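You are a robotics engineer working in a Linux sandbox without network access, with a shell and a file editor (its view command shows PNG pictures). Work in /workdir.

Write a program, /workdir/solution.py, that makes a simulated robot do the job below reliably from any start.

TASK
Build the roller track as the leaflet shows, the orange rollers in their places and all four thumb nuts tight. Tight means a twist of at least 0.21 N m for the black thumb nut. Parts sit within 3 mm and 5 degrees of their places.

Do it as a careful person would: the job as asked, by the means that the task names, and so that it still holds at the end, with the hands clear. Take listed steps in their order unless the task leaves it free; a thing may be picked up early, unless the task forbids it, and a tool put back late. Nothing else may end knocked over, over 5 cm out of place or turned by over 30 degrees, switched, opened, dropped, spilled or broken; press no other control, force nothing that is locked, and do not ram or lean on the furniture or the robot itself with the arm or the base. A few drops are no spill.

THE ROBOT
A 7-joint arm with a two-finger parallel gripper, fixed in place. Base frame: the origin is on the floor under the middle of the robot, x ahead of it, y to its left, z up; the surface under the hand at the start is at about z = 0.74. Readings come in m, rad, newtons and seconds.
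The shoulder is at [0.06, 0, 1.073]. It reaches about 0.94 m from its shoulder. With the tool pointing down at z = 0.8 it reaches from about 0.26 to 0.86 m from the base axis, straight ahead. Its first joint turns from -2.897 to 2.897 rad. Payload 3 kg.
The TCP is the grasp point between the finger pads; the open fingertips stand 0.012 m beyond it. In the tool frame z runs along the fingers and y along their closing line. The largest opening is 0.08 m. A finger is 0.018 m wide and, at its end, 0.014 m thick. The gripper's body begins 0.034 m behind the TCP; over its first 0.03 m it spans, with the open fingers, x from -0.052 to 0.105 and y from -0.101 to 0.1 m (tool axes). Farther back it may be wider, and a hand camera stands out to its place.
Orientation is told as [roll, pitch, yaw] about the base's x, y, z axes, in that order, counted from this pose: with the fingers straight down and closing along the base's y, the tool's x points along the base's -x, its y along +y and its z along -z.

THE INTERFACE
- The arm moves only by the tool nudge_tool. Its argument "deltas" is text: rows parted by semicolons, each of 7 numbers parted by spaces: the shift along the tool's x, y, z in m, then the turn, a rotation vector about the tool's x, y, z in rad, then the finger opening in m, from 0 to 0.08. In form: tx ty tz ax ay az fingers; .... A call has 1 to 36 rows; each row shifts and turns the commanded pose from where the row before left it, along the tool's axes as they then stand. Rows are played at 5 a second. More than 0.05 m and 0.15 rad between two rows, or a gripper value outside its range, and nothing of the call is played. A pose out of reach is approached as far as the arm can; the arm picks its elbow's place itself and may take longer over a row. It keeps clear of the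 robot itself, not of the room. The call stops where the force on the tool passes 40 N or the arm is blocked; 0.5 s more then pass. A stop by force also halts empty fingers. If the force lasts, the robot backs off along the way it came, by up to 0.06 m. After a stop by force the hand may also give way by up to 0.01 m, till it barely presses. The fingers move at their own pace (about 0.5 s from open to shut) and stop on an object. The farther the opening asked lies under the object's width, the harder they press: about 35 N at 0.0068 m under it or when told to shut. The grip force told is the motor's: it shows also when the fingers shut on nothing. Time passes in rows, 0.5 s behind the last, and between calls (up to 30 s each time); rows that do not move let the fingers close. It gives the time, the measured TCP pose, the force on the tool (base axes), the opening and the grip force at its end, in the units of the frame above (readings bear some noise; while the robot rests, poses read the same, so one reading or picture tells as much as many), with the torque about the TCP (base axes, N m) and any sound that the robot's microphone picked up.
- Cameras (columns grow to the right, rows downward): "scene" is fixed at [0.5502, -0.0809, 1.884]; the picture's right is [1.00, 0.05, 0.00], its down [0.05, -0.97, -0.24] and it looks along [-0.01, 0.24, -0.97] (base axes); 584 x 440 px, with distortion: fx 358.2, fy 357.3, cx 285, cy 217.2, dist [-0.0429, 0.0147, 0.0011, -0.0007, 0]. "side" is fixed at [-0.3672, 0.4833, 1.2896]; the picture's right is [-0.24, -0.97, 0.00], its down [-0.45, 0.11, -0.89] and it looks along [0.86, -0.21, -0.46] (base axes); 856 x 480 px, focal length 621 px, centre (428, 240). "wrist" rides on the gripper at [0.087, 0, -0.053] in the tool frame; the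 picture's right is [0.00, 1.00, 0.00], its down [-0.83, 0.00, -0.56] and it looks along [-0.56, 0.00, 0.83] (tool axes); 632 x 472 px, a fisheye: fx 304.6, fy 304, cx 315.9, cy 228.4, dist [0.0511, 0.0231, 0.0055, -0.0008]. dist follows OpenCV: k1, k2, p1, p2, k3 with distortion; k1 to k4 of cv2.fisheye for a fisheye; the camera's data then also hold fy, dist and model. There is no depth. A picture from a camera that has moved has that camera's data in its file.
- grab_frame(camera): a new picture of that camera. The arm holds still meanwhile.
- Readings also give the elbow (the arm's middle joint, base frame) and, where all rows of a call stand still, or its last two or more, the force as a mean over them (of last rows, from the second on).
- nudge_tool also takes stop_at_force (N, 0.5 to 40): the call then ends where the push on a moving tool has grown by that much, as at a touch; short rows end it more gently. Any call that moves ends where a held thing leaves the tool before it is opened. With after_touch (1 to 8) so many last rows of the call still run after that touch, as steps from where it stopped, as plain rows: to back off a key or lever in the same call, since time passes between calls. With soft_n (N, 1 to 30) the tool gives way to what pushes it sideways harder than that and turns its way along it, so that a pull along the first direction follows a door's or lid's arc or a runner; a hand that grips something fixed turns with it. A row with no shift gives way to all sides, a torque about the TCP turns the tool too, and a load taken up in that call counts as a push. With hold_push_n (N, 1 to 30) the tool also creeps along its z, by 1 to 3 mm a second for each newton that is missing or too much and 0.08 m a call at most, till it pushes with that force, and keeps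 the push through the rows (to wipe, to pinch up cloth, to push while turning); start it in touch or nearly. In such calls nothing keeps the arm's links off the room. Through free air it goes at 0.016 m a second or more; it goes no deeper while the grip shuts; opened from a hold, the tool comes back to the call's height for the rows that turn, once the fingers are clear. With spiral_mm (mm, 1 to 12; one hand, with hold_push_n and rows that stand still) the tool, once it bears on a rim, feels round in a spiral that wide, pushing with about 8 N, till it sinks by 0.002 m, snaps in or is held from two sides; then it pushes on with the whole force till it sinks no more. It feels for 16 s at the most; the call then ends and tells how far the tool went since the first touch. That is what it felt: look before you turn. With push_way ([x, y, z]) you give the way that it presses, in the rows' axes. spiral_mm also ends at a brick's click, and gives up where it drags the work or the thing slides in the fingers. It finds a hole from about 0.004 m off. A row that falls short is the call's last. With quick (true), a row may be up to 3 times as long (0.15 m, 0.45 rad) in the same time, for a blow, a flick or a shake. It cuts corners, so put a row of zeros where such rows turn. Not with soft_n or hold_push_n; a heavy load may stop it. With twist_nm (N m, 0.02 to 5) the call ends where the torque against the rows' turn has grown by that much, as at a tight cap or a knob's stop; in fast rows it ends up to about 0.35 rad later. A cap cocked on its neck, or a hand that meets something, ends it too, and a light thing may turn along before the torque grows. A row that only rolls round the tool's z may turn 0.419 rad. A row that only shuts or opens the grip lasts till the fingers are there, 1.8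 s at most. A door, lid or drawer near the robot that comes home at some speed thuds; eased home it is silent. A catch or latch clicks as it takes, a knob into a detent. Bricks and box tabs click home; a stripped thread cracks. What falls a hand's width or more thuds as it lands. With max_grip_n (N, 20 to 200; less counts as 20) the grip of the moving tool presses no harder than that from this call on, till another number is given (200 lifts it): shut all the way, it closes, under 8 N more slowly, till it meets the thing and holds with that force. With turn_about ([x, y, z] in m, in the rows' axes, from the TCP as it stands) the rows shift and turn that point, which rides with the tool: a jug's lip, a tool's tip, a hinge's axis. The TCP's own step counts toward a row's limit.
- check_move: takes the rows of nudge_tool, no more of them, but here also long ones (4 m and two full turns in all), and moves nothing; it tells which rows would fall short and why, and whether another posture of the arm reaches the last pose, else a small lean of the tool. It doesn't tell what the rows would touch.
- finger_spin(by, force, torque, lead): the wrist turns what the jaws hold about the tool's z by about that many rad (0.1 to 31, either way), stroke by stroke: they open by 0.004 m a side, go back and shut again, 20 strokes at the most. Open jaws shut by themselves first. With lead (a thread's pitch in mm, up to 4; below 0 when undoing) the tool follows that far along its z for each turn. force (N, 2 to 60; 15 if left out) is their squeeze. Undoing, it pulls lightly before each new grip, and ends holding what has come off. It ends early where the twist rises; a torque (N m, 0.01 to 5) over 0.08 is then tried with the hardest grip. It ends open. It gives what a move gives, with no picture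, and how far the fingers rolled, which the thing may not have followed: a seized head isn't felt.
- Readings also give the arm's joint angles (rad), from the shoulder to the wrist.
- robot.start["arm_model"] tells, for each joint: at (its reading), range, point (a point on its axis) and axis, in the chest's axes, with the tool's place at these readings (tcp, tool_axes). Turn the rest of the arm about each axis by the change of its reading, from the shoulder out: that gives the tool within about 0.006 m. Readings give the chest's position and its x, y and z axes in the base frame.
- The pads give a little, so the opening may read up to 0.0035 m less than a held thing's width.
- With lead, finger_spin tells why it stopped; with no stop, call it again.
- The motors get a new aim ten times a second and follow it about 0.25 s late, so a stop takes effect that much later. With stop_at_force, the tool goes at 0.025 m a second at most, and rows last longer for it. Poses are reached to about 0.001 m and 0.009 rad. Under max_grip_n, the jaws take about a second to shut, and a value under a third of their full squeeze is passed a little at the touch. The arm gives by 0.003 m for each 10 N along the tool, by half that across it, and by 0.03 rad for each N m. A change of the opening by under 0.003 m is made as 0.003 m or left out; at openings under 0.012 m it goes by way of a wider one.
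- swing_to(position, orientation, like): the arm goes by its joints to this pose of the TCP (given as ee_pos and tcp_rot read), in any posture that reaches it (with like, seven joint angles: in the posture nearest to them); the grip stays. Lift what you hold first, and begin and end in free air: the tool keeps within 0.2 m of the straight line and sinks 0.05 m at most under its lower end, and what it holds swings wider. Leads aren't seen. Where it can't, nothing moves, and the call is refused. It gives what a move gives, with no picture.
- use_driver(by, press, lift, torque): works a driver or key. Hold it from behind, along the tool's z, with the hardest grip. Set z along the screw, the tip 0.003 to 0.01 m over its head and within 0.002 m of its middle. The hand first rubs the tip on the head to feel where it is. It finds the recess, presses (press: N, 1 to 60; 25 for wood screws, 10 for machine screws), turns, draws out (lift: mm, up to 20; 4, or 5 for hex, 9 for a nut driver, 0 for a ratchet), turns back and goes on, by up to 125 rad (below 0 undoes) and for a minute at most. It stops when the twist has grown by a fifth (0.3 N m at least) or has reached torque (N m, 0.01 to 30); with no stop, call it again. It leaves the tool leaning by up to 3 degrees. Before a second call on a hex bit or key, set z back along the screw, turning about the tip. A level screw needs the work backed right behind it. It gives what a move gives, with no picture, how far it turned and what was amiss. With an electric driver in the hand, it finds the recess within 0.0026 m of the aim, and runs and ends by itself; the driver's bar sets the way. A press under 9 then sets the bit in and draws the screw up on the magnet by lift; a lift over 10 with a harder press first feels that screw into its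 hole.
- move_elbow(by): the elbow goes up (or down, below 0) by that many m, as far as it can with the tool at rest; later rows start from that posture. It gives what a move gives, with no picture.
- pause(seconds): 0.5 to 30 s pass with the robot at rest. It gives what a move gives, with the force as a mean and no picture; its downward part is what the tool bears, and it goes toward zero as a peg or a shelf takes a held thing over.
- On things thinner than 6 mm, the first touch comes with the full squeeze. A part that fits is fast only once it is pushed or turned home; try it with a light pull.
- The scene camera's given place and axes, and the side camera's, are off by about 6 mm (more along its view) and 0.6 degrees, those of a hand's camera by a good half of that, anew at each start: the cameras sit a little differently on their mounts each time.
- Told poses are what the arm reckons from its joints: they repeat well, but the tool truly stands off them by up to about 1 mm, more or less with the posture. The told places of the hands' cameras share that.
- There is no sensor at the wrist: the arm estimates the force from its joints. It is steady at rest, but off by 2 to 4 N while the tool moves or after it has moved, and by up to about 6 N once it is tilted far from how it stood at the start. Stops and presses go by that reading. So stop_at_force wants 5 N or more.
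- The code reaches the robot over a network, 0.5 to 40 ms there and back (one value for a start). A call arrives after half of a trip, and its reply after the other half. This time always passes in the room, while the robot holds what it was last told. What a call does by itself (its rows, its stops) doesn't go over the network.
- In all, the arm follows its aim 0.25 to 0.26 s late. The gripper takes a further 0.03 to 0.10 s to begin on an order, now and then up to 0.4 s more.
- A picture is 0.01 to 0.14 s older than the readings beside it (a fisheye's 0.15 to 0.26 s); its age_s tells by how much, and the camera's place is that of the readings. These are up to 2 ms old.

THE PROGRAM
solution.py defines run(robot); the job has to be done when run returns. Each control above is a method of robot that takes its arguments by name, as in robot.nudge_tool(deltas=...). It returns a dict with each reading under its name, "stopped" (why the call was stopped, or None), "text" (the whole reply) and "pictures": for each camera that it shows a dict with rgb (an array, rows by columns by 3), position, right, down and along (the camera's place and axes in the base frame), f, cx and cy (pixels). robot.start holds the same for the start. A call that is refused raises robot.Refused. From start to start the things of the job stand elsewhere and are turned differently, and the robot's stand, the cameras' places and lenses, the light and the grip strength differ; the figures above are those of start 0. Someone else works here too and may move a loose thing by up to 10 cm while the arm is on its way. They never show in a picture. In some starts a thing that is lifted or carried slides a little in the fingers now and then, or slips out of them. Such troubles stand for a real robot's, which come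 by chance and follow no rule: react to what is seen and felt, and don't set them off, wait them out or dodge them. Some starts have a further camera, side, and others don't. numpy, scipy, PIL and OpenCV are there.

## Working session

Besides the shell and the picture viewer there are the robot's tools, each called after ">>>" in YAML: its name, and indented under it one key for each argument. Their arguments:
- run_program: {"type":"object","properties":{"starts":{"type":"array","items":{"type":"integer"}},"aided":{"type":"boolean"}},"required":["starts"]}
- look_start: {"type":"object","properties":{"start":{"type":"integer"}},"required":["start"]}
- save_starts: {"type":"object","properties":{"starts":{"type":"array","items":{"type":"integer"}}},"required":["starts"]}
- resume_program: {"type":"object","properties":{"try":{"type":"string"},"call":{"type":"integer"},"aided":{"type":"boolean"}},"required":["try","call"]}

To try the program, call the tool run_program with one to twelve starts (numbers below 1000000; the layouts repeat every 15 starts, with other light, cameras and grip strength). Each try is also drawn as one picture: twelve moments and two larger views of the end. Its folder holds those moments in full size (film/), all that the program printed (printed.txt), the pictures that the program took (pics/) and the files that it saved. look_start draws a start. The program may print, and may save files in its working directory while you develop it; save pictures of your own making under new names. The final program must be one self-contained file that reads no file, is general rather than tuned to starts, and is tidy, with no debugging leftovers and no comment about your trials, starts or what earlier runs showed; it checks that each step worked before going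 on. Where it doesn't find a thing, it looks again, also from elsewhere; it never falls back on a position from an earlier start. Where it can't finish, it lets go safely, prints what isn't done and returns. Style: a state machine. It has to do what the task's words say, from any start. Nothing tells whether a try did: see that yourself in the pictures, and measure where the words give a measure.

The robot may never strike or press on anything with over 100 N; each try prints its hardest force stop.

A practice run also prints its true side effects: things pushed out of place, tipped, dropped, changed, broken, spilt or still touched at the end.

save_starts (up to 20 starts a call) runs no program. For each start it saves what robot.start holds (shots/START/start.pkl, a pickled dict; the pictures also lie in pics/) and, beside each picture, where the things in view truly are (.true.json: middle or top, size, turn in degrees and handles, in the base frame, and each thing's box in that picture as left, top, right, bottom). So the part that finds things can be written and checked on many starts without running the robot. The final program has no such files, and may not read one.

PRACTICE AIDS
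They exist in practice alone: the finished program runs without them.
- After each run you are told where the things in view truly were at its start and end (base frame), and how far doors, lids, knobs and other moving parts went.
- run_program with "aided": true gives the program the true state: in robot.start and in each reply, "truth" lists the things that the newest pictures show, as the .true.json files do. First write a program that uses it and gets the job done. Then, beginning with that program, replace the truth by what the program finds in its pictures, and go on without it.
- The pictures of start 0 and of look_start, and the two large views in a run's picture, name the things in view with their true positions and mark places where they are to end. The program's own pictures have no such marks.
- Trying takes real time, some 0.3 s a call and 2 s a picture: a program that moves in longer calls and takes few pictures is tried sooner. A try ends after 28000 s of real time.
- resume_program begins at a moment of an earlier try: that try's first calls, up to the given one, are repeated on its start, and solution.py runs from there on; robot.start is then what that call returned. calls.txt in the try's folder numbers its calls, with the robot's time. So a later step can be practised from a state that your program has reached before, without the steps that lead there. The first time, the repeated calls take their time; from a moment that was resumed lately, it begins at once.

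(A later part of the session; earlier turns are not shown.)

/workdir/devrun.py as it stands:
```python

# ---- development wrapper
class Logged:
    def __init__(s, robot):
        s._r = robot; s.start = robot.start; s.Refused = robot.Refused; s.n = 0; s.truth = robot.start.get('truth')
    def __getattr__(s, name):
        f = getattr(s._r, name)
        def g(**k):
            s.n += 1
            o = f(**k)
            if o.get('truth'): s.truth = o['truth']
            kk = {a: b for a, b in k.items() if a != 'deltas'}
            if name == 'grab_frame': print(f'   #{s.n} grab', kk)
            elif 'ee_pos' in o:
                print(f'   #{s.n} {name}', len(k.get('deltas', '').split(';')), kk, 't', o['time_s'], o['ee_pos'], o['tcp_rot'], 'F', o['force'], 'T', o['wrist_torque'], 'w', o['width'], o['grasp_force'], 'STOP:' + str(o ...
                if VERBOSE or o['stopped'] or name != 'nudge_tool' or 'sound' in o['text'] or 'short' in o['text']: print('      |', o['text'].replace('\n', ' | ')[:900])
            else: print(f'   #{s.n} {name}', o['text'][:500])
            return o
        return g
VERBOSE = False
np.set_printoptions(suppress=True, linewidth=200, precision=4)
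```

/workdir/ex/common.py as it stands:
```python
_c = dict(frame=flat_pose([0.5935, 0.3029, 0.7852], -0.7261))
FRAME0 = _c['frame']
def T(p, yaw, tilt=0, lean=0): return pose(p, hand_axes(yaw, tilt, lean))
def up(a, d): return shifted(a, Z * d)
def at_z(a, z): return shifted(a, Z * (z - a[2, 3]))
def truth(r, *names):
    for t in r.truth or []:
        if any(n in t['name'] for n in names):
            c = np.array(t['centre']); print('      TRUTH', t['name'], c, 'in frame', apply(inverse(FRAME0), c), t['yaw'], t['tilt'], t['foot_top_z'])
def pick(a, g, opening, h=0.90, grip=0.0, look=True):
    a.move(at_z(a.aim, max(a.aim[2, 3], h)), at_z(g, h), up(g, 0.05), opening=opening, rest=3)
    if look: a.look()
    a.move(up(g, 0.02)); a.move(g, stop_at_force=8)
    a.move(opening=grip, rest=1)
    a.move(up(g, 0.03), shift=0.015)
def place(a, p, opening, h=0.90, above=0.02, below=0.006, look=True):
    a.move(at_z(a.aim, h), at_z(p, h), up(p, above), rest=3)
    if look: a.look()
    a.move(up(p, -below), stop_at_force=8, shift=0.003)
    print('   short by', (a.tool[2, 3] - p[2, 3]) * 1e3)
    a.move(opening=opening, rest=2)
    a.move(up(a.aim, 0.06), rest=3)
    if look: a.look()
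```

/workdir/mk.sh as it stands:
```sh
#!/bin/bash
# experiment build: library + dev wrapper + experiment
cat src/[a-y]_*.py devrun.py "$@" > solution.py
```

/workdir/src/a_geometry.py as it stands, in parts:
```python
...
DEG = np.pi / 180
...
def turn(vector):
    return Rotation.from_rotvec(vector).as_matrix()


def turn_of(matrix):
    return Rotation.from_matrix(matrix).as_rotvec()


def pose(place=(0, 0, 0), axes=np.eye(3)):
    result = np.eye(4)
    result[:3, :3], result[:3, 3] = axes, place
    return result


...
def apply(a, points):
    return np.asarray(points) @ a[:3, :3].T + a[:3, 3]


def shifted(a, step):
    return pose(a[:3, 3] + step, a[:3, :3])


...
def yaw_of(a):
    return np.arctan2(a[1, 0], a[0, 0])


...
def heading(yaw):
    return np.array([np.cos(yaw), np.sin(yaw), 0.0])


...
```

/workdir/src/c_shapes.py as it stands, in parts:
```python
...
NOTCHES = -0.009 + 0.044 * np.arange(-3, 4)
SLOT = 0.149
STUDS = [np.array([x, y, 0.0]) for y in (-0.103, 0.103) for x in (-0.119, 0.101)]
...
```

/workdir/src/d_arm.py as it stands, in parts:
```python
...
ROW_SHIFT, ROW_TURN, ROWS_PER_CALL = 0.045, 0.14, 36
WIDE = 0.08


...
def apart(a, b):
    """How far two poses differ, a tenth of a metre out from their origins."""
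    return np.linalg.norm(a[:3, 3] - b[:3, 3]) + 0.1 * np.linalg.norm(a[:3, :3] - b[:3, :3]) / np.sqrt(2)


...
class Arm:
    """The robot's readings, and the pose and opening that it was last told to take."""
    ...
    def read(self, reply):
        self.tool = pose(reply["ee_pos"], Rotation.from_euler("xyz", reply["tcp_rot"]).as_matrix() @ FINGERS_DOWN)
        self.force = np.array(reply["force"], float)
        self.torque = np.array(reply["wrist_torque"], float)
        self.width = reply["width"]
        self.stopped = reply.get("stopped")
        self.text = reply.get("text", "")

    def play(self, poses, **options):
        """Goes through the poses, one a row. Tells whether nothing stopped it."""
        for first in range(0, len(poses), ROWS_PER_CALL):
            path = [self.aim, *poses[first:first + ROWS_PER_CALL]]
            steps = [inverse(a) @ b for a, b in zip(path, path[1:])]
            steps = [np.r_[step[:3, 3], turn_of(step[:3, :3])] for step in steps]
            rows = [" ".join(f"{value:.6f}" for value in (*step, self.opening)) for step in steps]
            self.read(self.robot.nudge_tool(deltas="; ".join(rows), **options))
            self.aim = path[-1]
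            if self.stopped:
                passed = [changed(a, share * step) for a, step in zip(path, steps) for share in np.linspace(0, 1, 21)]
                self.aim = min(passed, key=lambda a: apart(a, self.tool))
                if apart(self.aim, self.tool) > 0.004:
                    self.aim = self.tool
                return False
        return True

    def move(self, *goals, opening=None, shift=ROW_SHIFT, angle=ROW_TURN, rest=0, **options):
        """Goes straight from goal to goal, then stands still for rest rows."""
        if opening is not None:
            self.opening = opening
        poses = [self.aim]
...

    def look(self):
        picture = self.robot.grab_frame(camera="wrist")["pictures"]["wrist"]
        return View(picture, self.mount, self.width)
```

```bash
cd /workdir; grep -v TRUTH runs/008_start0/printed.txt | grep -v '^      |' | cut -c1-175 | sed -n '1,110p' | sed 's/nudge_tool//; s/stop_at_force/saf/' | awk '!/grab/' | cut -c1-150; grep -n 'reach' runs/008_start0/printed.txt | head -5 | cut -c1-700
```

```text
   #1  24 {} t 6.0 [0.2572, 0.4273, 0.8192] [-0.002, 0.26, 2.374] F [-1.0, -0.9, -0.4] T [0.17, -0.09, 0.08] w 0.032 0.0 
   #2  1 {} t 6.7 [0.2576, 0.4273, 0.7887] [-0.002, 0.262, 2.372] F [-1.9, -1.1, -0.1] T [0.25, -0.19, 0.15] w 0.032 0.1 
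   #3  1 {'saf': 8} t 8.0 [0.2572, 0.4277, 0.7695] [-0.002, 0.262, 2.372] F [-1.2, -0.9, 0.9] T [0.15, -0.07, 0.18] w 0.032 0.1 
   #4  1 {} t 8.9 [0.2571, 0.4277, 0.7696] [-0.002, 0.262, 2.372] F [-1.2, -0.8, 0.8] T [0.16, -0.05, 0.15] w 0.0271 34.9 
   #5  2 {} t 9.8 [0.2571, 0.4276, 0.7986] [0.0, 0.262, 2.374] F [-0.8, -0.8, -0.8] T [0.28, 0.01, 0.1] w 0.0271 34.6 
   #6  20 {} t 14.4 [0.4807, 0.3873, 0.8019] [0.002, 0.26, 0.848] F [-1.0, 0.3, -1.0] T [-0.01, -0.12, 0.07] w 0.0271 34.9 
   #7  9 {'saf': 8} t 16.2 [0.4799, 0.387, 0.7891] [0.001, 0.255, 0.845] F [-1.2, -1.1, -0.9] T [0.28, -0.14, 0.11] w 0.0274 35.3 STOP:stopped in row 
   short by 6.900000000000017
   #8  2 {} t 17.4 [0.48, 0.3871, 0.7892] [-0.005, 0.26, 0.843] F [-1.1, -1.9, 0.4] T [0.35, -0.12, -0.02] w 0.0323 0.1 
   #9  5 {} t 18.9 [0.4798, 0.3867, 0.8493] [0.002, 0.262, 0.845] F [-0.1, 0.2, -0.2] T [0.02, -0.01, 0.08] w 0.0323 0.0 
   #10  18 {} t 23.0 [0.2877, 0.4583, 0.8195] [-0.002, 0.264, 2.37] F [-1.7, 0.8, 0.2] T [0.02, -0.12, 0.1] w 0.0323 0.0 
   #11  1 {} t 23.7 [0.2876, 0.4591, 0.7896] [-0.002, 0.264, 2.37] F [-0.1, 0.0, 0.1] T [0.06, 0.0, 0.08] w 0.0323 0.0 
   #12  1 {'saf': 8} t 25.1 [0.2877, 0.4586, 0.7696] [-0.002, 0.264, 2.37] F [-0.5, -0.7, 0.0] T [0.03, -0.08, 0.11] w 0.0323 0.0 
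   #13  1 {} t 26.0 [0.2877, 0.4586, 0.7696] [-0.002, 0.264, 2.37] F [-0.8, -0.4, -0.2] T [-0.01, -0.15, 0.12] w 0.0274 35.0 
   #14  2 {} t 26.9 [0.2874, 0.4584, 0.7989] [-0.002, 0.264, 2.37] F [-0.6, -0.1, -2.4] T [0.08, -0.13, 0.14] w 0.0274 35.0 
   #15  20 {} t 31.4 [0.6115, 0.2704, 0.8024] [-0.002, 0.26, 0.848] F [0.1, -0.1, -1.6] T [0.09, 0.08, 0.11] w 0.0274 35.1 
   #16  9 {'saf': 8} t 33.8 [0.6111, 0.2703, 0.7824] [-0.002, 0.26, 0.847] F [-0.8, 0.2, 0.8] T [0.19, -0.11, 0.1] w 0.0271 35.5 STOP:stopped in row 9
   short by 0.19999999999997797
   #17  2 {} t 35.1 [0.6112, 0.2698, 0.7822] [-0.002, 0.26, 0.847] F [0.6, 0.3, 0.2] T [0.02, 0.09, 0.11] w 0.0323 0.0 
   #18  5 {} t 36.7 [0.6113, 0.2697, 0.8421] [-0.002, 0.26, 0.847] F [-2.0, -0.2, -0.3] T [0.06, -0.06, 0.12] w 0.0323 0.0 
   #19  18 {} t 40.8 [0.3175, 0.4894, 0.8189] [-0.004, 0.262, 2.372] F [-1.2, -0.8, 0.8] T [0.09, -0.07, 0.04] w 0.0323 0.0 
   #20  1 {} t 41.5 [0.3184, 0.49, 0.7885] [-0.004, 0.262, 2.37] F [-2.4, -0.6, 0.0] T [0.14, -0.44, 0.14] w 0.0323 0.0 
   #21  1 {'saf': 8} t 42.8 [0.3178, 0.49, 0.7689] [-0.004, 0.262, 2.372] F [-1.3, -1.0, 0.6] T [0.26, -0.03, 0.08] w 0.0323 0.0 
   #22  1 {} t 43.7 [0.3177, 0.4899, 0.7688] [-0.004, 0.262, 2.372] F [-0.9, -0.8, 0.8] T [0.35, -0.02, 0.23] w 0.0271 35.4 
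   #23  2 {} t 44.8 [0.3175, 0.4897, 0.7989] [-0.004, 0.262, 2.372] F [-1.9, -1.3, -0.4] T [0.25, -0.28, 0.23] w 0.0271 34.8 
   #24  20 {} t 49.3 [0.5125, 0.3566, 0.8011] [0.002, 0.26, 0.843] F [-0.5, 0.3, -0.5] T [0.03, -0.11, -0.15] w 0.0271 34.8 
   #25  9 {'saf': 8} t 51.6 [0.5122, 0.358, 0.784] [0.002, 0.251, 0.848] F [-1.3, 0.2, -1.2] T [0.18, 0.1, 0.02] w 0.0271 35.0 STOP:stopped in row 9: 
   short by 1.8000000000000238
   #26  2 {} t 52.5 [0.512, 0.3575, 0.7843] [0.0, 0.26, 0.847] F [-0.2, -1.0, 0.5] T [0.17, 0.05, 0.16] w 0.0323 0.1 
   #27  5 {} t 54.0 [0.512, 0.3569, 0.8443] [0.0, 0.26, 0.847] F [-1.8, -0.4, 0.2] T [0.17, -0.23, 0.07] w 0.0323 0.0 
   #28  18 {} t 58.1 [0.348, 0.5208, 0.8191] [0.002, 0.262, 2.37] F [-2.0, -0.3, 0.0] T [0.06, -0.23, 0.08] w 0.0323 0.0 
   #30  1 {} t 58.9 [0.3486, 0.5214, 0.7904] [0.002, 0.262, 2.37] F [-2.1, -0.1, 1.0] T [0.11, -0.22, 0.08] w 0.0323 0.1 
   #31  1 {'saf': 8} t 60.2 [0.3481, 0.5207, 0.7698] [0.002, 0.262, 2.37] F [-2.0, -0.5, 0.5] T [0.16, -0.17, 0.09] w 0.0323 0.3 
   #32  1 {} t 61.1 [0.3481, 0.5207, 0.7698] [0.002, 0.262, 2.37] F [-2.6, -0.7, 0.4] T [0.04, -0.28, 0.1] w 0.0271 35.4 
   #33  2 {} t 62.0 [0.3483, 0.5203, 0.7992] [0.004, 0.262, 2.37] F [-0.9, -1.6, -1.3] T [0.2, -0.16, 0.06] w 0.0271 34.9 
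   #34  20 {} t 66.6 [0.5444, 0.3277, 0.8023] [0.0, 0.263, 0.843] F [-0.7, -0.1, -0.4] T [0.0, -0.03, 0.09] w 0.0271 35.3 
   #36  9 {'saf': 8} t 69.0 [0.5444, 0.328, 0.7827] [0.0, 0.263, 0.845] F [-1.1, -0.9, 0.7] T [0.23, -0.02, 0.12] w 0.0271 34.3 STOP:stopped in row 9:
   short by 0.49999999999994493
   #37  2 {} t 70.1 [0.5446, 0.3269, 0.7829] [0.0, 0.262, 0.845] F [0.0, -0.6, 0.1] T [0.16, 0.11, -0.02] w 0.0323 0.1 
   #38  5 {} t 71.6 [0.5448, 0.3272, 0.8426] [0.0, 0.263, 0.845] F [-0.5, 0.7, 0.2] T [0.03, 0.02, 0.07] w 0.0323 0.1 
   #40  18 {} t 75.8 [0.3789, 0.5521, 0.8192] [0.004, 0.262, 2.375] F [-2.7, -0.1, 1.1] T [0.11, -0.31, 0.22] w 0.0323 0.1 
   #41  1 {} t 76.7 [0.3789, 0.5529, 0.7896] [0.0, 0.26, 2.374] F [-1.9, -1.4, 0.4] T [0.17, -0.1, 0.13] w 0.0323 0.1 
   #42  1 {'saf': 8} t 78.0 [0.3785, 0.5526, 0.7692] [0.0, 0.26, 2.374] F [-1.3, -1.8, 1.2] T [0.31, -0.13, 0.26] w 0.0323 0.0 
   #43  1 {} t 78.9 [0.3785, 0.5526, 0.7691] [0.0, 0.26, 2.374] F [-1.4, -2.3, 1.1] T [0.34, -0.08, 0.23] w 0.0271 35.1 
   #44  2 {} t 79.8 [0.3788, 0.5521, 0.799] [0.0, 0.262, 2.374] F [-0.9, -1.1, -1.7] T [0.13, -0.12, 0.1] w 0.0271 34.9 
   #45  20 {} t 84.3 [0.6757, 0.2111, 0.802] [-0.002, 0.262, 0.85] F [1.2, -0.1, -0.5] T [0.08, 0.25, 0.0] w 0.0271 34.6 
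   #46  9 {'saf': 8} t 86.8 [0.6765, 0.2113, 0.782] [-0.003, 0.25, 0.848] F [0.2, 1.1, 1.8] T [0.16, 0.01, -0.12] w 0.0271 35.0 STOP:stopped in row 9:
   short by -0.19999999999997797
   #47  2 {} t 87.9 [0.6756, 0.2104, 0.782] [-0.004, 0.262, 0.84] F [1.0, 0.8, 0.2] T [-0.02, 0.1, -0.01] w 0.0323 0.0 
   #48  5 {} t 89.5 [0.6756, 0.2102, 0.8423] [-0.004, 0.262, 0.84] F [-1.1, -0.1, -0.4] T [0.14, 0.04, 0.06] w 0.0323 0.1 
   #49  18 {} t 93.6 [0.4095, 0.5832, 0.819] [0.001, 0.264, 2.374] F [-0.7, 0.6, 0.5] T [0.08, -0.13, 0.04] w 0.0323 0.0 
   #50  1 {} t 94.3 [0.4097, 0.5836, 0.7891] [0.001, 0.264, 2.375] F [-0.3, -1.2, 0.9] T [0.22, -0.12, 0.19] w 0.0323 0.0 
   #51  1 {'saf': 8} t 95.6 [0.4095, 0.5843, 0.7691] [0.001, 0.264, 2.374] F [-1.1, -0.5, 0.1] T [0.08, -0.08, 0.14] w 0.0323 0.0 
   #52  1 {} t 96.5 [0.4095, 0.5842, 0.7691] [0.001, 0.262, 2.375] F [-1.0, -0.5, -0.1] T [0.07, -0.1, 0.16] w 0.0271 35.3 
   #53  2 {} t 97.5 [0.4091, 0.5832, 0.7989] [0.003, 0.264, 2.374] F [-1.4, -0.8, 0.0] T [0.17, -0.1, 0.02] w 0.0271 35.1 
   #54  20 {} t 102.0 [0.5769, 0.2985, 0.8021] [0.0, 0.264, 0.848] F [-0.5, -0.2, -1.3] T [0.03, 0.04, 0.03] w 0.0271 35.1 
   #55  9 {'saf': 8} t 104.5 [0.5776, 0.2989, 0.782] [-0.001, 0.247, 0.845] F [0.6, 1.1, 0.9] T [0.26, 0.02, 0.07] w 0.0271 35.2 STOP:stopped in row 9
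   short by -0.19999999999997797
   #56  2 {} t 105.4 [0.5765, 0.2978, 0.7818] [-0.002, 0.26, 0.843] F [-1.1, -1.1, -0.5] T [0.21, -0.07, -0.01] w 0.032 0.1 
   #57  5 {} t 106.9 [0.5771, 0.2976, 0.8417] [-0.002, 0.26, 0.845] F [-0.8, 0.3, 0.2] T [0.02, -0.03, 0.04] w 0.032 0.1 
   #58  18 {} t 111.0 [0.44, 0.6141, 0.8191] [-0.002, 0.26, 2.372] F [-1.4, -0.3, -0.7] T [0.11, -0.08, 0.11] w 0.032 0.0 
   #60  1 {} t 111.8 [0.4405, 0.6151, 0.7898] [-0.003, 0.262, 2.372] F [-2.1, -1.6, -1.0] T [0.19, -0.19, 0.11] w 0.032 0.0 
   #61  1 {'saf': 8} t 113.1 [0.4397, 0.6144, 0.7694] [-0.002, 0.262, 2.372] F [-0.9, -0.8, -0.1] T [0.16, -0.17, 0.01] w 0.032 0.0 
   #62  1 {} t 114.0 [0.4397, 0.6143, 0.7694] [-0.002, 0.262, 2.372] F [-1.1, -1.0, -0.1] T [0.18, -0.19, 0.05] w 0.0271 35.2 
   #63  2 {} t 114.9 [0.4392, 0.6147, 0.7987] [-0.002, 0.262, 2.374] F [0.1, -0.5, -2.0] T [0.19, 0.0, 0.12] w 0.0271 34.8 
   #64  20 {} t 119.5 [0.6423, 0.2387, 0.802] [0.0, 0.262, 0.848] F [0.2, -0.7, -1.3] T [0.14, 0.02, -0.03] w 0.0271 35.0 
   #66  9 {'saf': 8} t 121.4 [0.6424, 0.2394, 0.7881] [0.0, 0.265, 0.848] F [0.5, 0.0, 1.3] T [-0.09, 0.11, 0.1] w 0.0271 35.0 STOP:stopped in row 7: 
   short by 5.900000000000016
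   #67  2 {} t 122.3 [0.6423, 0.2391, 0.7881] [0.0, 0.265, 0.848] F [0.0, 2.0, 0.6] T [-0.07, 0.06, 0.17] w 0.0317 0.1 
   #68  5 {} t 123.9 [0.6421, 0.2387, 0.8475] [0.0, 0.265, 0.848] F [-0.1, -0.1, 1.1] T [-0.04, 0.06, -0.15] w 0.032 0.0 
END STOP
   #70  16 {} t 127.0 [0.813, -0.0667, 0.9298] [0.004, 0.258, 0.511] F [0.2, -0.7, 0.9] T [0.17, -0.1, 0.07] w 0.0241 0.0 
   #72  1 {} t 127.9 [0.8133, -0.0673, 0.9004] [0.004, 0.258, 0.511] F [-0.6, -0.5, 1.5] T [0.12, -0.06, -0.13] w 0.0241 0.0 
   #73  1 {'saf': 8} t 129.2 [0.8131, -0.0668, 0.8798] [0.004, 0.258, 0.511] F [-0.4, -0.1, 2.0] T [0.04, -0.12, 0.08] w 0.0241 0.0 
   #74  1 {} t 130.1 [0.8131, -0.0668, 0.8798] [0.004, 0.258, 0.511] F [-0.5, 0.0, 1.6] T [0.04, -0.13, 0.09] w 0.0 26.5 
   #75  2 {} t 131.0 [0.8131, -0.0666, 0.9102] [0.004, 0.258, 0.511] F [-0.9, -0.6, 0.5] T [0.05, -0.13, -0.1] w 0.0 26.2 
   #76  15 {} t 132.0 [0.8112, -0.0668, 0.9528] [0.002, 0.256, 0.511] F [-0.8, -0.2, -0.2] T [0.08, -0.09, -0.06] w 0.0 26.6 
   #78  12 {'saf': 8} t 135.0 [0.8123, -0.067, 0.9174] [0.002, 0.255, 0.511] F [-1.1, -1.3, 0.6] T [0.14, -0.1, 0.03] w 0.0 26.3 
   short by 86.19999999999995
   #79  2 {} t 136.1 [0.8123, -0.067, 0.9174] [0.002, 0.255, 0.511] F [-1.2, -1.3, 0.6] T [0.14, -0.11, 0.03] w 0.0241 0.0 
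   #80  5 {} t 139.1 [0.809, -0.0667, 0.9769] [-0.009, 0.253, 0.51] F [-0.5, -0.5, -0.6] T [0.18, -0.05, -0.02] w 0.0241 0.1 
KEEPERS
   #82  9 {} t 140.1 [0.8073, -0.0666, 0.9908] [-0.01, 0.251, 0.51] F [-0.8, 0.1, -0.8] T [0.03, 0.02, 0.05] w 0.034 0.2 
   #84  1 {} t 141.1 [0.8077, -0.0667, 0.9604] [-0.008, 0.248, 0.511] F [-0.5, 0.3, -0.6] T [-0.05, -0.05, 0.07] w 0.034 0.2 
   #85  1 {'saf': 8} t 142.4 [0.8084, -0.0661, 0.941] [-0.007, 0.248, 0.511] F [-0.5, 0.6, -0.1] T [-0.09, 0.08, -0.02] w 0.034 0.1 
   #86  1 {} t 143.3 [0.8082, -0.0661, 0.9409] [-0.007, 0.248, 0.511] F [-0.4, 0.8, 0.3] T [-0.1, 0.05, 0.01] w 0.0 27.5 
   #87  2 {} t 144.3 [0.8077, -0.0665, 0.9713] [-0.007, 0.246, 0.511] F [-1.1, 0.1, 0.5] T [0.12, -0.12, 0.05] w 0.0 27.5 
   #88  17 {} t 145.7 [0.806, -0.0674, 0.9998] [-0.008, 0.246, 0.511] F [-0.3, -0.2, 0.7] T [-0.03, -0.09, 0.05] w 0.0 26.8 
   #90  24 {'saf': 8} t 151.0 [0.8075, -0.0665, 0.9296] [-0.007, 0.248, 0.511] F [0.4, 0.1, 0.7] T [-0.04, -0.05, 0.12] w 0.0 27.1 
   short by 135.39999999999998
   #91  2 {} t 152.6 [0.8076, -0.0665, 0.9297] [-0.007, 0.248, 0.511] F [0.4, -0.2, 0.5] T [-0.03, -0.04, 0.11] w 0.0281 0.0 
   #92  5 {} t 154.1 [0.8067, -0.0662, 0.9897] [-0.007, 0.248, 0.511] F [-1.6, 0.4, 0.5] T [0.03, -0.14, -0.04] w 0.0281 0.1 
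   #94  16 {} t 155.1 [0.8047, -0.0669, 1.0063] [-0.008, 0.246, 0.511] F [-1.2, 0.3, -1.3] T [0.13, -0.14, 0.08] w 0.034 0.0 
   #96  1 {} t 156.1 [0.8054, -0.0663, 0.9761] [-0.007, 0.248, 0.511] F [-2.4, 0.4, -0.5] T [-0.06, -0.38, 0.01] w 0.034 0.0 
   #97  1 {'saf': 8} t 157.5 [0.8056, -0.0663, 0.9566] [-0.007, 0.248, 0.511] F [-1.7, 0.6, -0.6] T [-0.12, -0.17, 0.05] w 0.034 0.0 
   #98  1 {} t 158.4 [0.8056, -0.0664, 0.9569] [-0.008, 0.248, 0.511] F [-1.6, 0.4, -0.9] T [-0.05, -0.12, 0.07] w 0.0 27.6 
   #99  2 {} t 159.3 [0.805, -0.0663, 0.9868] [-0.008, 0.246, 0.511] F [-2.3, 0.1, -0.1] T [-0.11, -0.13, -0.04] w 0.0 26.8 
86:      | time_s: 127.0 | ee_pos: [0.813, -0.0667, 0.9298] | tcp_rot: [0.004, 0.258, 0.511] | force: [0.2, -0.7, 0.9] | wrist_torque: [0.17, -0.1, 0.07] | width: 0.0241 | grasp_force: 0.0 | joint angles: [-0.017, 1.251, -0.14, 0.393, -0.007, 1.717, -0.586] | elbow: [0.3852, -0.017, 1.0939] | out of reach, approached as far as the arm can: row 11 (row 11: the arm is stretched; short by 0.027 m and 0.017 rad) | joints allow a turn about the tool's z of: [2.618, -3.142] | chest position: [0.0001, 0.0001, 1.0729] | chest axes: [[1.0, -0.0001, 0.0], [0.0001, 1.0, 0.0], [0.0, 0.0, 1.0]]
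93:      | time_s: 132.0 | ee_pos: [0.8112, -0.0668, 0.9528] | tcp_rot: [0.002, 0.256, 0.511] | force: [-0.8, -0.2, -0.2] | wrist_torque: [0.08, -0.09, -0.06] | width: 0.0 | grasp_force: 26.6 | joint angles: [0.002, 1.15, -0.171, 0.524, 0.014, 1.688, -0.595] | elbow: [0.3821, -0.013, 1.1281] | out of reach, approached as far as the arm can: row 2 (row 2: the arm is stretched; short by 0.022 m and 0.0 rad) | joints allow a turn about the tool's z of: [2.618, -3.142] | chest position: [0.0001, 0.0001, 1.0729] | chest axes: [[1.0, 0.0, 0.0], [0.0, 1.0, 0.0], [0.0, 0.0, 1.0]]
110:      | time_s: 140.1 | ee_pos: [0.8073, -0.0666, 0.9908] | tcp_rot: [-0.01, 0.251, 0.51] | force: [-0.8, 0.1, -0.8] | wrist_torque: [0.03, 0.02, 0.05] | width: 0.034 | grasp_force: 0.2 | joint angles: [-0.182, 1.162, 0.524, 0.452, -0.602, 1.798, -0.487] | elbow: [0.381, -0.017, 1.133] | out of reach, approached as far as the arm can: row 2 (row 2: the arm is stretched; short by 0.035 m and 0.122 rad) | joints allow a turn about the tool's z of: [2.618, -3.142] | chest position: [0.0001, 0.0001, 1.0729] | chest axes: [[1.0, 0.0, 0.0], [0.0, 1.0, 0.0], [0.0, 0.0, 1.0]]
117:      | time_s: 145.7 | ee_pos: [0.806, -0.0674, 0.9998] | tcp_rot: [-0.008, 0.246, 0.511] | force: [-0.3, -0.2, 0.7] | wrist_torque: [-0.03, -0.09, 0.05] | width: 0.0 | grasp_force: 26.8 | joint angles: [-0.18, 1.115, 0.449, 0.503, -0.524, 1.778, -0.494] | elbow: [0.378, -0.0211, 1.145] | out of reach, approached as far as the arm can: row 1 (row 1: the arm is stretched; short by 0.01 m and 0.0 rad) | joints allow a turn about the tool's z of: [2.618, -3.142] | chest position: [0.0001, 0.0001, 1.0729] | chest axes: [[1.0, 0.0, 0.0], [0.0, 1.0, 0.0], [0.0, 0.0, 1.0]]
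125:      | time_s: 155.1 | ee_pos: [0.8047, -0.0669, 1.0063] | tcp_rot: [-0.008, 0.246, 0.511] | force: [-1.2, 0.3, -1.3] | wrist_torque: [0.13, -0.14, 0.08] | width: 0.034 | grasp_force: 0.0 | joint angles: [-0.157, 1.136, 0.424, 0.44, -0.51, 1.812, -0.511] | elbow: [0.3799, -0.0161, 1.1378] | out of reach, approached as far as the arm can: row 1 (row 1: the arm is stretched; short by 0.009 m and 0.0 rad) | joints allow a turn about the tool's z of: [2.618, -3.142] | chest position: [0.0001, 0.0001, 1.0729] | chest axes: [[1.0, 0.0, 0.0], [0.0, 1.0, 0.0], [0.0, 0.0, 1.0]]
```

```bash
cd /workdir && python3 - <<'EOF'
s=open('src/d_arm.py').read()
s=s.replace('''                return False
        return True

    def move''','''                return False
            if "out of reach" in self.text:
                self.aim = self.tool
                return False
        return True

    def move''')
s=s.replace('''    def look(self):''','''    def settle(self, *goals, **options):
        """Moves through free air and comes to rest at the last goal, as exactly as the arm can."""
        for _ in range(3):
            if not self.move(*goals, rest=3, **options):
                return False
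            shift = np.clip(self.aim[:3, 3] - self.tool[:3, 3], -SHIFT_GRAIN, SHIFT_GRAIN)
            twist = np.clip(turn_of(self.aim[:3, :3] @ self.tool[:3, :3].T), -TURN_GRAIN, TURN_GRAIN)
            self.aim = pose(self.tool[:3, 3] + shift, turn(twist) @ self.tool[:3, :3])
            goals = goals[-1:]
            if apart(self.aim, goals[0]) < 0.0003:
                break
        return True

    def look(self):''')
s=s.replace("WIDE = 0.08\n","SHIFT_GRAIN, TURN_GRAIN = 0.0006, 0.005\nWIDE = 0.08\n")
open('src/d_arm.py','w').write(s)
s=open('ex/common.py').read()
s=s.replace("a.move(at_z(a.aim, max(a.aim[2, 3], h)), at_z(g, h), up(g, 0.05), opening=opening, rest=3)","assert a.settle(at_z(a.aim, max(a.aim[2, 3], h)), at_z(g, h), up(g, 0.04), opening=opening)")
s=s.replace("a.move(at_z(a.aim, h), at_z(p, h), up(p, above), rest=3)","assert a.settle(at_z(a.aim, h), at_z(p, h), up(p, above))")
s=s.replace("    a.move(opening=opening, rest=2)\n","    if then: then()\n    a.move(opening=opening, rest=2)\n").replace("below=0.006, look=True","below=0.006, look=True, then=None")
s+='''
def spiral(a, mm=3, n=10):
    a.move(rest=2, hold_push_n=n, spiral_mm=mm, push_way=list(map(float, -a.aim[2, :3])))
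    a.aim = a.tool
'''
open('ex/common.py','w').write(s)
s=open('devrun.py').read()
s=s.replace("""if VERBOSE or o['stopped'] or name != 'nudge_tool' or 'sound' in o['text'] or 'short' in o['text']: print('      |', o['text'].replace('\\n', ' | ')[:900])""",
"""extra = [l for l in o['text'].split('\\n') if not l.startswith(('time_s', 'ee_pos', 'tcp_rot', 'force:', 'wrist_torque', 'width', 'grasp_force', 'joint', 'elbow', 'chest', 'truth'))]
                if extra: print('      |', ' | '.join(extra)[:900])""")
s=s.replace(""", 'STOP:' + str(o['stopped']) if o['stopped'] else '')""",""", 'STOP' if o['stopped'] else '')""")
open('devrun.py','w').write(s)
EOF
cat > ex/e4.py <<'EOF'
def run(robot):
    r = Logged(robot); a = Arm(r); a.opening = 0.032
    fy = yaw_of(FRAME0); tilt = 15 * DEG
    print('FIX ROLLER')
    g = T(apply(FRAME0, [NOTCHES[5], -0.016, 0.002]), fy + np.pi / 2, tilt)
    a.settle(up(g, 0.04)); a.look(); a.move(g, stop_at_force=8); a.move(opening=0, rest=1)
    spiral(a, 5, 8); a.move(opening=0.032, rest=2); a.settle(up(a.aim, 0.06)); a.look(); truth(r, 'roller')
    print('END STOP'); ky = 28 * DEG; off = 0.035; tilt = 0
    pick(a, T(np.r_[.852, -.075, 0.811] - heading(ky) * off, ky, tilt), 0.024, h=0.91)
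    place(a, T(apply(FRAME0, [SLOT + 0.0012, -off, -0.019 + 0.065]), fy + np.pi / 2 + 0.005, tilt), 0.024, h=0.93, above=0.03, then=lambda: spiral(a))
    truth(r, 'stop')
    print('KEEPERS'); off = 0.022; tilt = 10 * DEG
    for c, side in (((.7575, .1045), 1), ((.7815, .0605), -1)):
        pick(a, T(np.r_[c, 0.763] - heading(ky) * off, ky, tilt), 0.034)
        place(a, T(apply(FRAME0, [-0.009 - off, side * 0.103, 0.009]), fy, tilt), 0.028, h=0.91, above=0.064)
    truth(r, 'keeper')
    print('SPACERS')
    for c, stud in (((.483, .067), 0), ((.55, .136), 1), ((.3705, .1825), 2)):
        pick(a, T(np.r_[c, 0.758], 0.8), 0.034)
        place(a, T(apply(FRAME0, STUDS[stud] + Z * 0.028), 0.8), 0.028, above=0.05, below=0)
    truth(r, 'spacer', 'frame')
    print('NUTS')
    for c in ((0.324, 0.222), (0.341, 0.308), (0.443, 0.112), (.479, .196)):
        for yaw, tl, h in ((0.6, 0, 0.84), (0.6, 35 * DEG, 0.86), (-0.8, -10 * DEG, 0.84)):
            g = T(np.r_[c, h], yaw, tl)
            if tl > 0.1: g = shifted(g, heading(yaw) * 0.03)
            a.settle(at_z(a.aim, 0.90), at_z(g, 0.90), at_z(g, max(h, .85)), opening=0.05); a.look()
    a.move(at_z(a.aim, 0.90))
EOF
./mk.sh ex/common.py ex/e4.py && python3 -c "import solution"; sed -n 66,70p runs/008_start0/calls.txt
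```

```text
66 121.4 s nudge_tool
67 122.3 s nudge_tool
68 123.9 s nudge_tool
69 123.9 s grab_frame
70 127.0 s nudge_tool
```

>>> resume_program:
  try: "008_start0"
  call: 68
  aided: true

```text
start 0: the program ran to its end; ended at 292 s after 113 calls; force stops 0; side effects: none; picture: runs/009_start0/film.png
truly, at the start (base frame, m): track frame middle [0.593, 0.303, 0.789], turned -42.0 degrees; grey track roller middle [0.248, 0.436, 0.766], turned 46.0 degrees; grey track roller middle [0.31, 0.499, 0.766], turned 46.0 degrees; grey track roller middle [0.341, 0.53, 0.766], turned 46.0 degrees; grey track roller middle [0.402, 0.593, 0.766], turned 46.0 degrees; orange brake roller middle [0.279, 0.468, 0.766], turned 46.0 degrees; grey track roller middle [0.433, 0.625, 0.766], turned 46.0 degrees; orange brake roller middle [0.372, 0.562, 0.766], turned 46.0 degrees; axle keeper middle [0.757, 0.104, 0.757], turned 28.0 degrees; yellow guide rail middle [0.804, 0.016, 0.76], turned 28.0 degrees; axle keeper middle [0.781, 0.06, 0.757], turned 28.0 degrees; yellow guide rail middle [0.828, -0.028, 0.76], turned 28.0 degrees; red end stop middle [0.852, -0.075, 0.784], turned 28.0 degrees; white spacer middle [0.483, 0.067, 0.751], turned -81.0 degrees; white spacer middle [0.479, 0.196, 0.749], turned -43.0 degrees; white spacer middle [0.55, 0.136, 0.751], turned 137.0 degrees
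truly, at the end (base frame, m): track frame middle [0.593, 0.303, 0.789], turned -42.0 degrees; grey track roller middle [0.488, 0.397, 0.779], turned -42.0 degrees; grey track roller middle [0.52, 0.367, 0.779], turned -42.0 degrees; grey track roller middle [0.552, 0.337, 0.779], turned -42.0 degrees; grey track roller middle [0.586, 0.308, 0.779], turned -42.0 degrees; orange brake roller middle [0.619, 0.28, 0.779], turned -42.0 degrees; grey track roller middle [0.651, 0.249, 0.779], turned -42.0 degrees; orange brake roller middle [0.685, 0.22, 0.779], turned -42.0 degrees; axle keeper middle [0.655, 0.386, 0.788], turned -42.0 degrees; yellow guide rail middle [0.804, 0.016, 0.76], turned 28.0 degrees; axle keeper middle [0.518, 0.232, 0.788], turned -42.0 degrees; yellow guide rail middle [0.828, -0.028, 0.76], turned 28.0 degrees; red end stop middle [0.704, 0.203, 0.794], turned 48.0 degrees; white spacer middle [0.436, 0.305, 0.802], turned -67.0 degrees; white spacer middle [0.479, 0.196, 0.749], turned -43.0 degrees; white spacer middle [0.601, 0.158, 0.802], turned 137.0 degrees
.178, -0.799] F [-1.8, -0.3, 0.5] T [0.07, -0.22, 0.07] w 0.0498 0.1 
      | mean force: [-1.63, 0.06, 0.33]
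   #92 grab {'camera': 'wrist'}
   #93 nudge_tool 18 {} t 259.4 [0.3405, 0.3086, 0.8505] [-0.004, -0.002, 0.599] F [-0.7, 0.5, 1.1] T [-0.01, -0.04, 0.02] w 0.0498 0.0 
      | mean force: [-0.57, 0.68, 0.66]
   #94 grab {'camera': 'wrist'}
   #95 nudge_tool 11 {} t 262.1 [0.3654, 0.3247, 0.8605] [-0.002, 0.611, 0.597] F [-1.4, -0.5, 1.2] T [0.19, -0.06, 0.02] w 0.0498 0.0 
      | mean force: [-1.18, -0.27, 0.36]
   #96 grab {'camera': 'wrist'}
   #97 nudge_tool 18 {} t 266.2 [0.3406, 0.3083, 0.8501] [0.002, -0.177, -0.804] F [-1.7, -1.0, 0.4] T [0.27, -0.12, 0.04] w 0.0498 0.0 
      | mean force: [-1.65, -0.72, 0.19]
   #98 grab {'camera': 'wrist'}
   #99 nudge_tool 18 {} t 270.4 [0.4424, 0.1114, 0.8504] [0.002, 0.0, 0.597] F [0.5, 0.0, 1.7] T [0.1, 0.01, -0.07] w 0.0498 0.1 
      | mean force: [0.65, 0.17, 1.37]
   #100 grab {'camera': 'wrist'}
   #101 nudge_tool 11 {} t 273.1 [0.4669, 0.1289, 0.8609] [-0.002, 0.607, 0.593] F [0.0, 0.5, 0.9] T [0.13, 0.06, 0.04] w 0.0498 0.0 
      | mean force: [0.01, 0.45, 0.46]
   #102 nudge_tool 4 {} t 274.4 [0.4667, 0.1289, 0.8599] [-0.002, 0.607, 0.593] F [-0.2, 0.1, 1.2] T [0.1, -0.04, 0.02] w 0.0498 0.1 
      | mean force: [-0.18, 0.14, 1.1]
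   #103 nudge_tool 4 {} t 275.8 [0.4679, 0.1289, 0.86] [-0.002, 0.607, 0.593] F [-0.2, 0.1, 1.4] T [0.02, -0.09, -0.06] w 0.0498 0.0 
      | mean force: [-0.31, 0.11, 1.29]
   #104 grab {'camera': 'wrist'}
   #105 nudge_tool 18 {} t 279.9 [0.4424, 0.1119, 0.8497] [0.003, -0.176, -0.798] F [-1.1, -1.0, -0.5] T [0.18, -0.15, 0.01] w 0.0498 0.0 
      | mean force: [-1.03, -0.87, -0.82]
   #106 grab {'camera': 'wrist'}
   #107 nudge_tool 18 {} t 284.1 [0.4787, 0.1956, 0.8505] [-0.002, 0.0, 0.6] F [-0.3, 0.5, 0.9] T [0.09, -0.01, -0.07] w 0.0498 0.2 
      | mean force: [-0.02, 0.63, 0.71]
   #108 grab {'camera': 'wrist'}
   #109 nudge_tool 11 {} t 286.8 [0.5039, 0.2124, 0.8606] [0.002, 0.603, 0.602] F [-0.3, -0.4, -0.2] T [0.08, 0.07, -0.1] w 0.0498 0.0 
      | mean force: [-0.2, -0.2, -0.54]
   #110 grab {'camera': 'wrist'}
   #111 nudge_tool 18 {} t 291.0 [0.4784, 0.1961, 0.8505] [0.003, -0.176, -0.799] F [-0.8, 0.3, 1.0] T [0.05, -0.14, 0.0] w 0.0498 0.0 
      | mean force: [-0.96, 0.33, 0.77]
   #112 grab {'camera': 'wrist'}
   #113 nudge_tool 2 {} t 291.9 [0.478, 0.1956, 0.9003] [0.003, -0.176, -0.798] F [-1.5, -0.9, -0.4] T [0.21, -0.25, 0.08] w 0.0498 0.0
```

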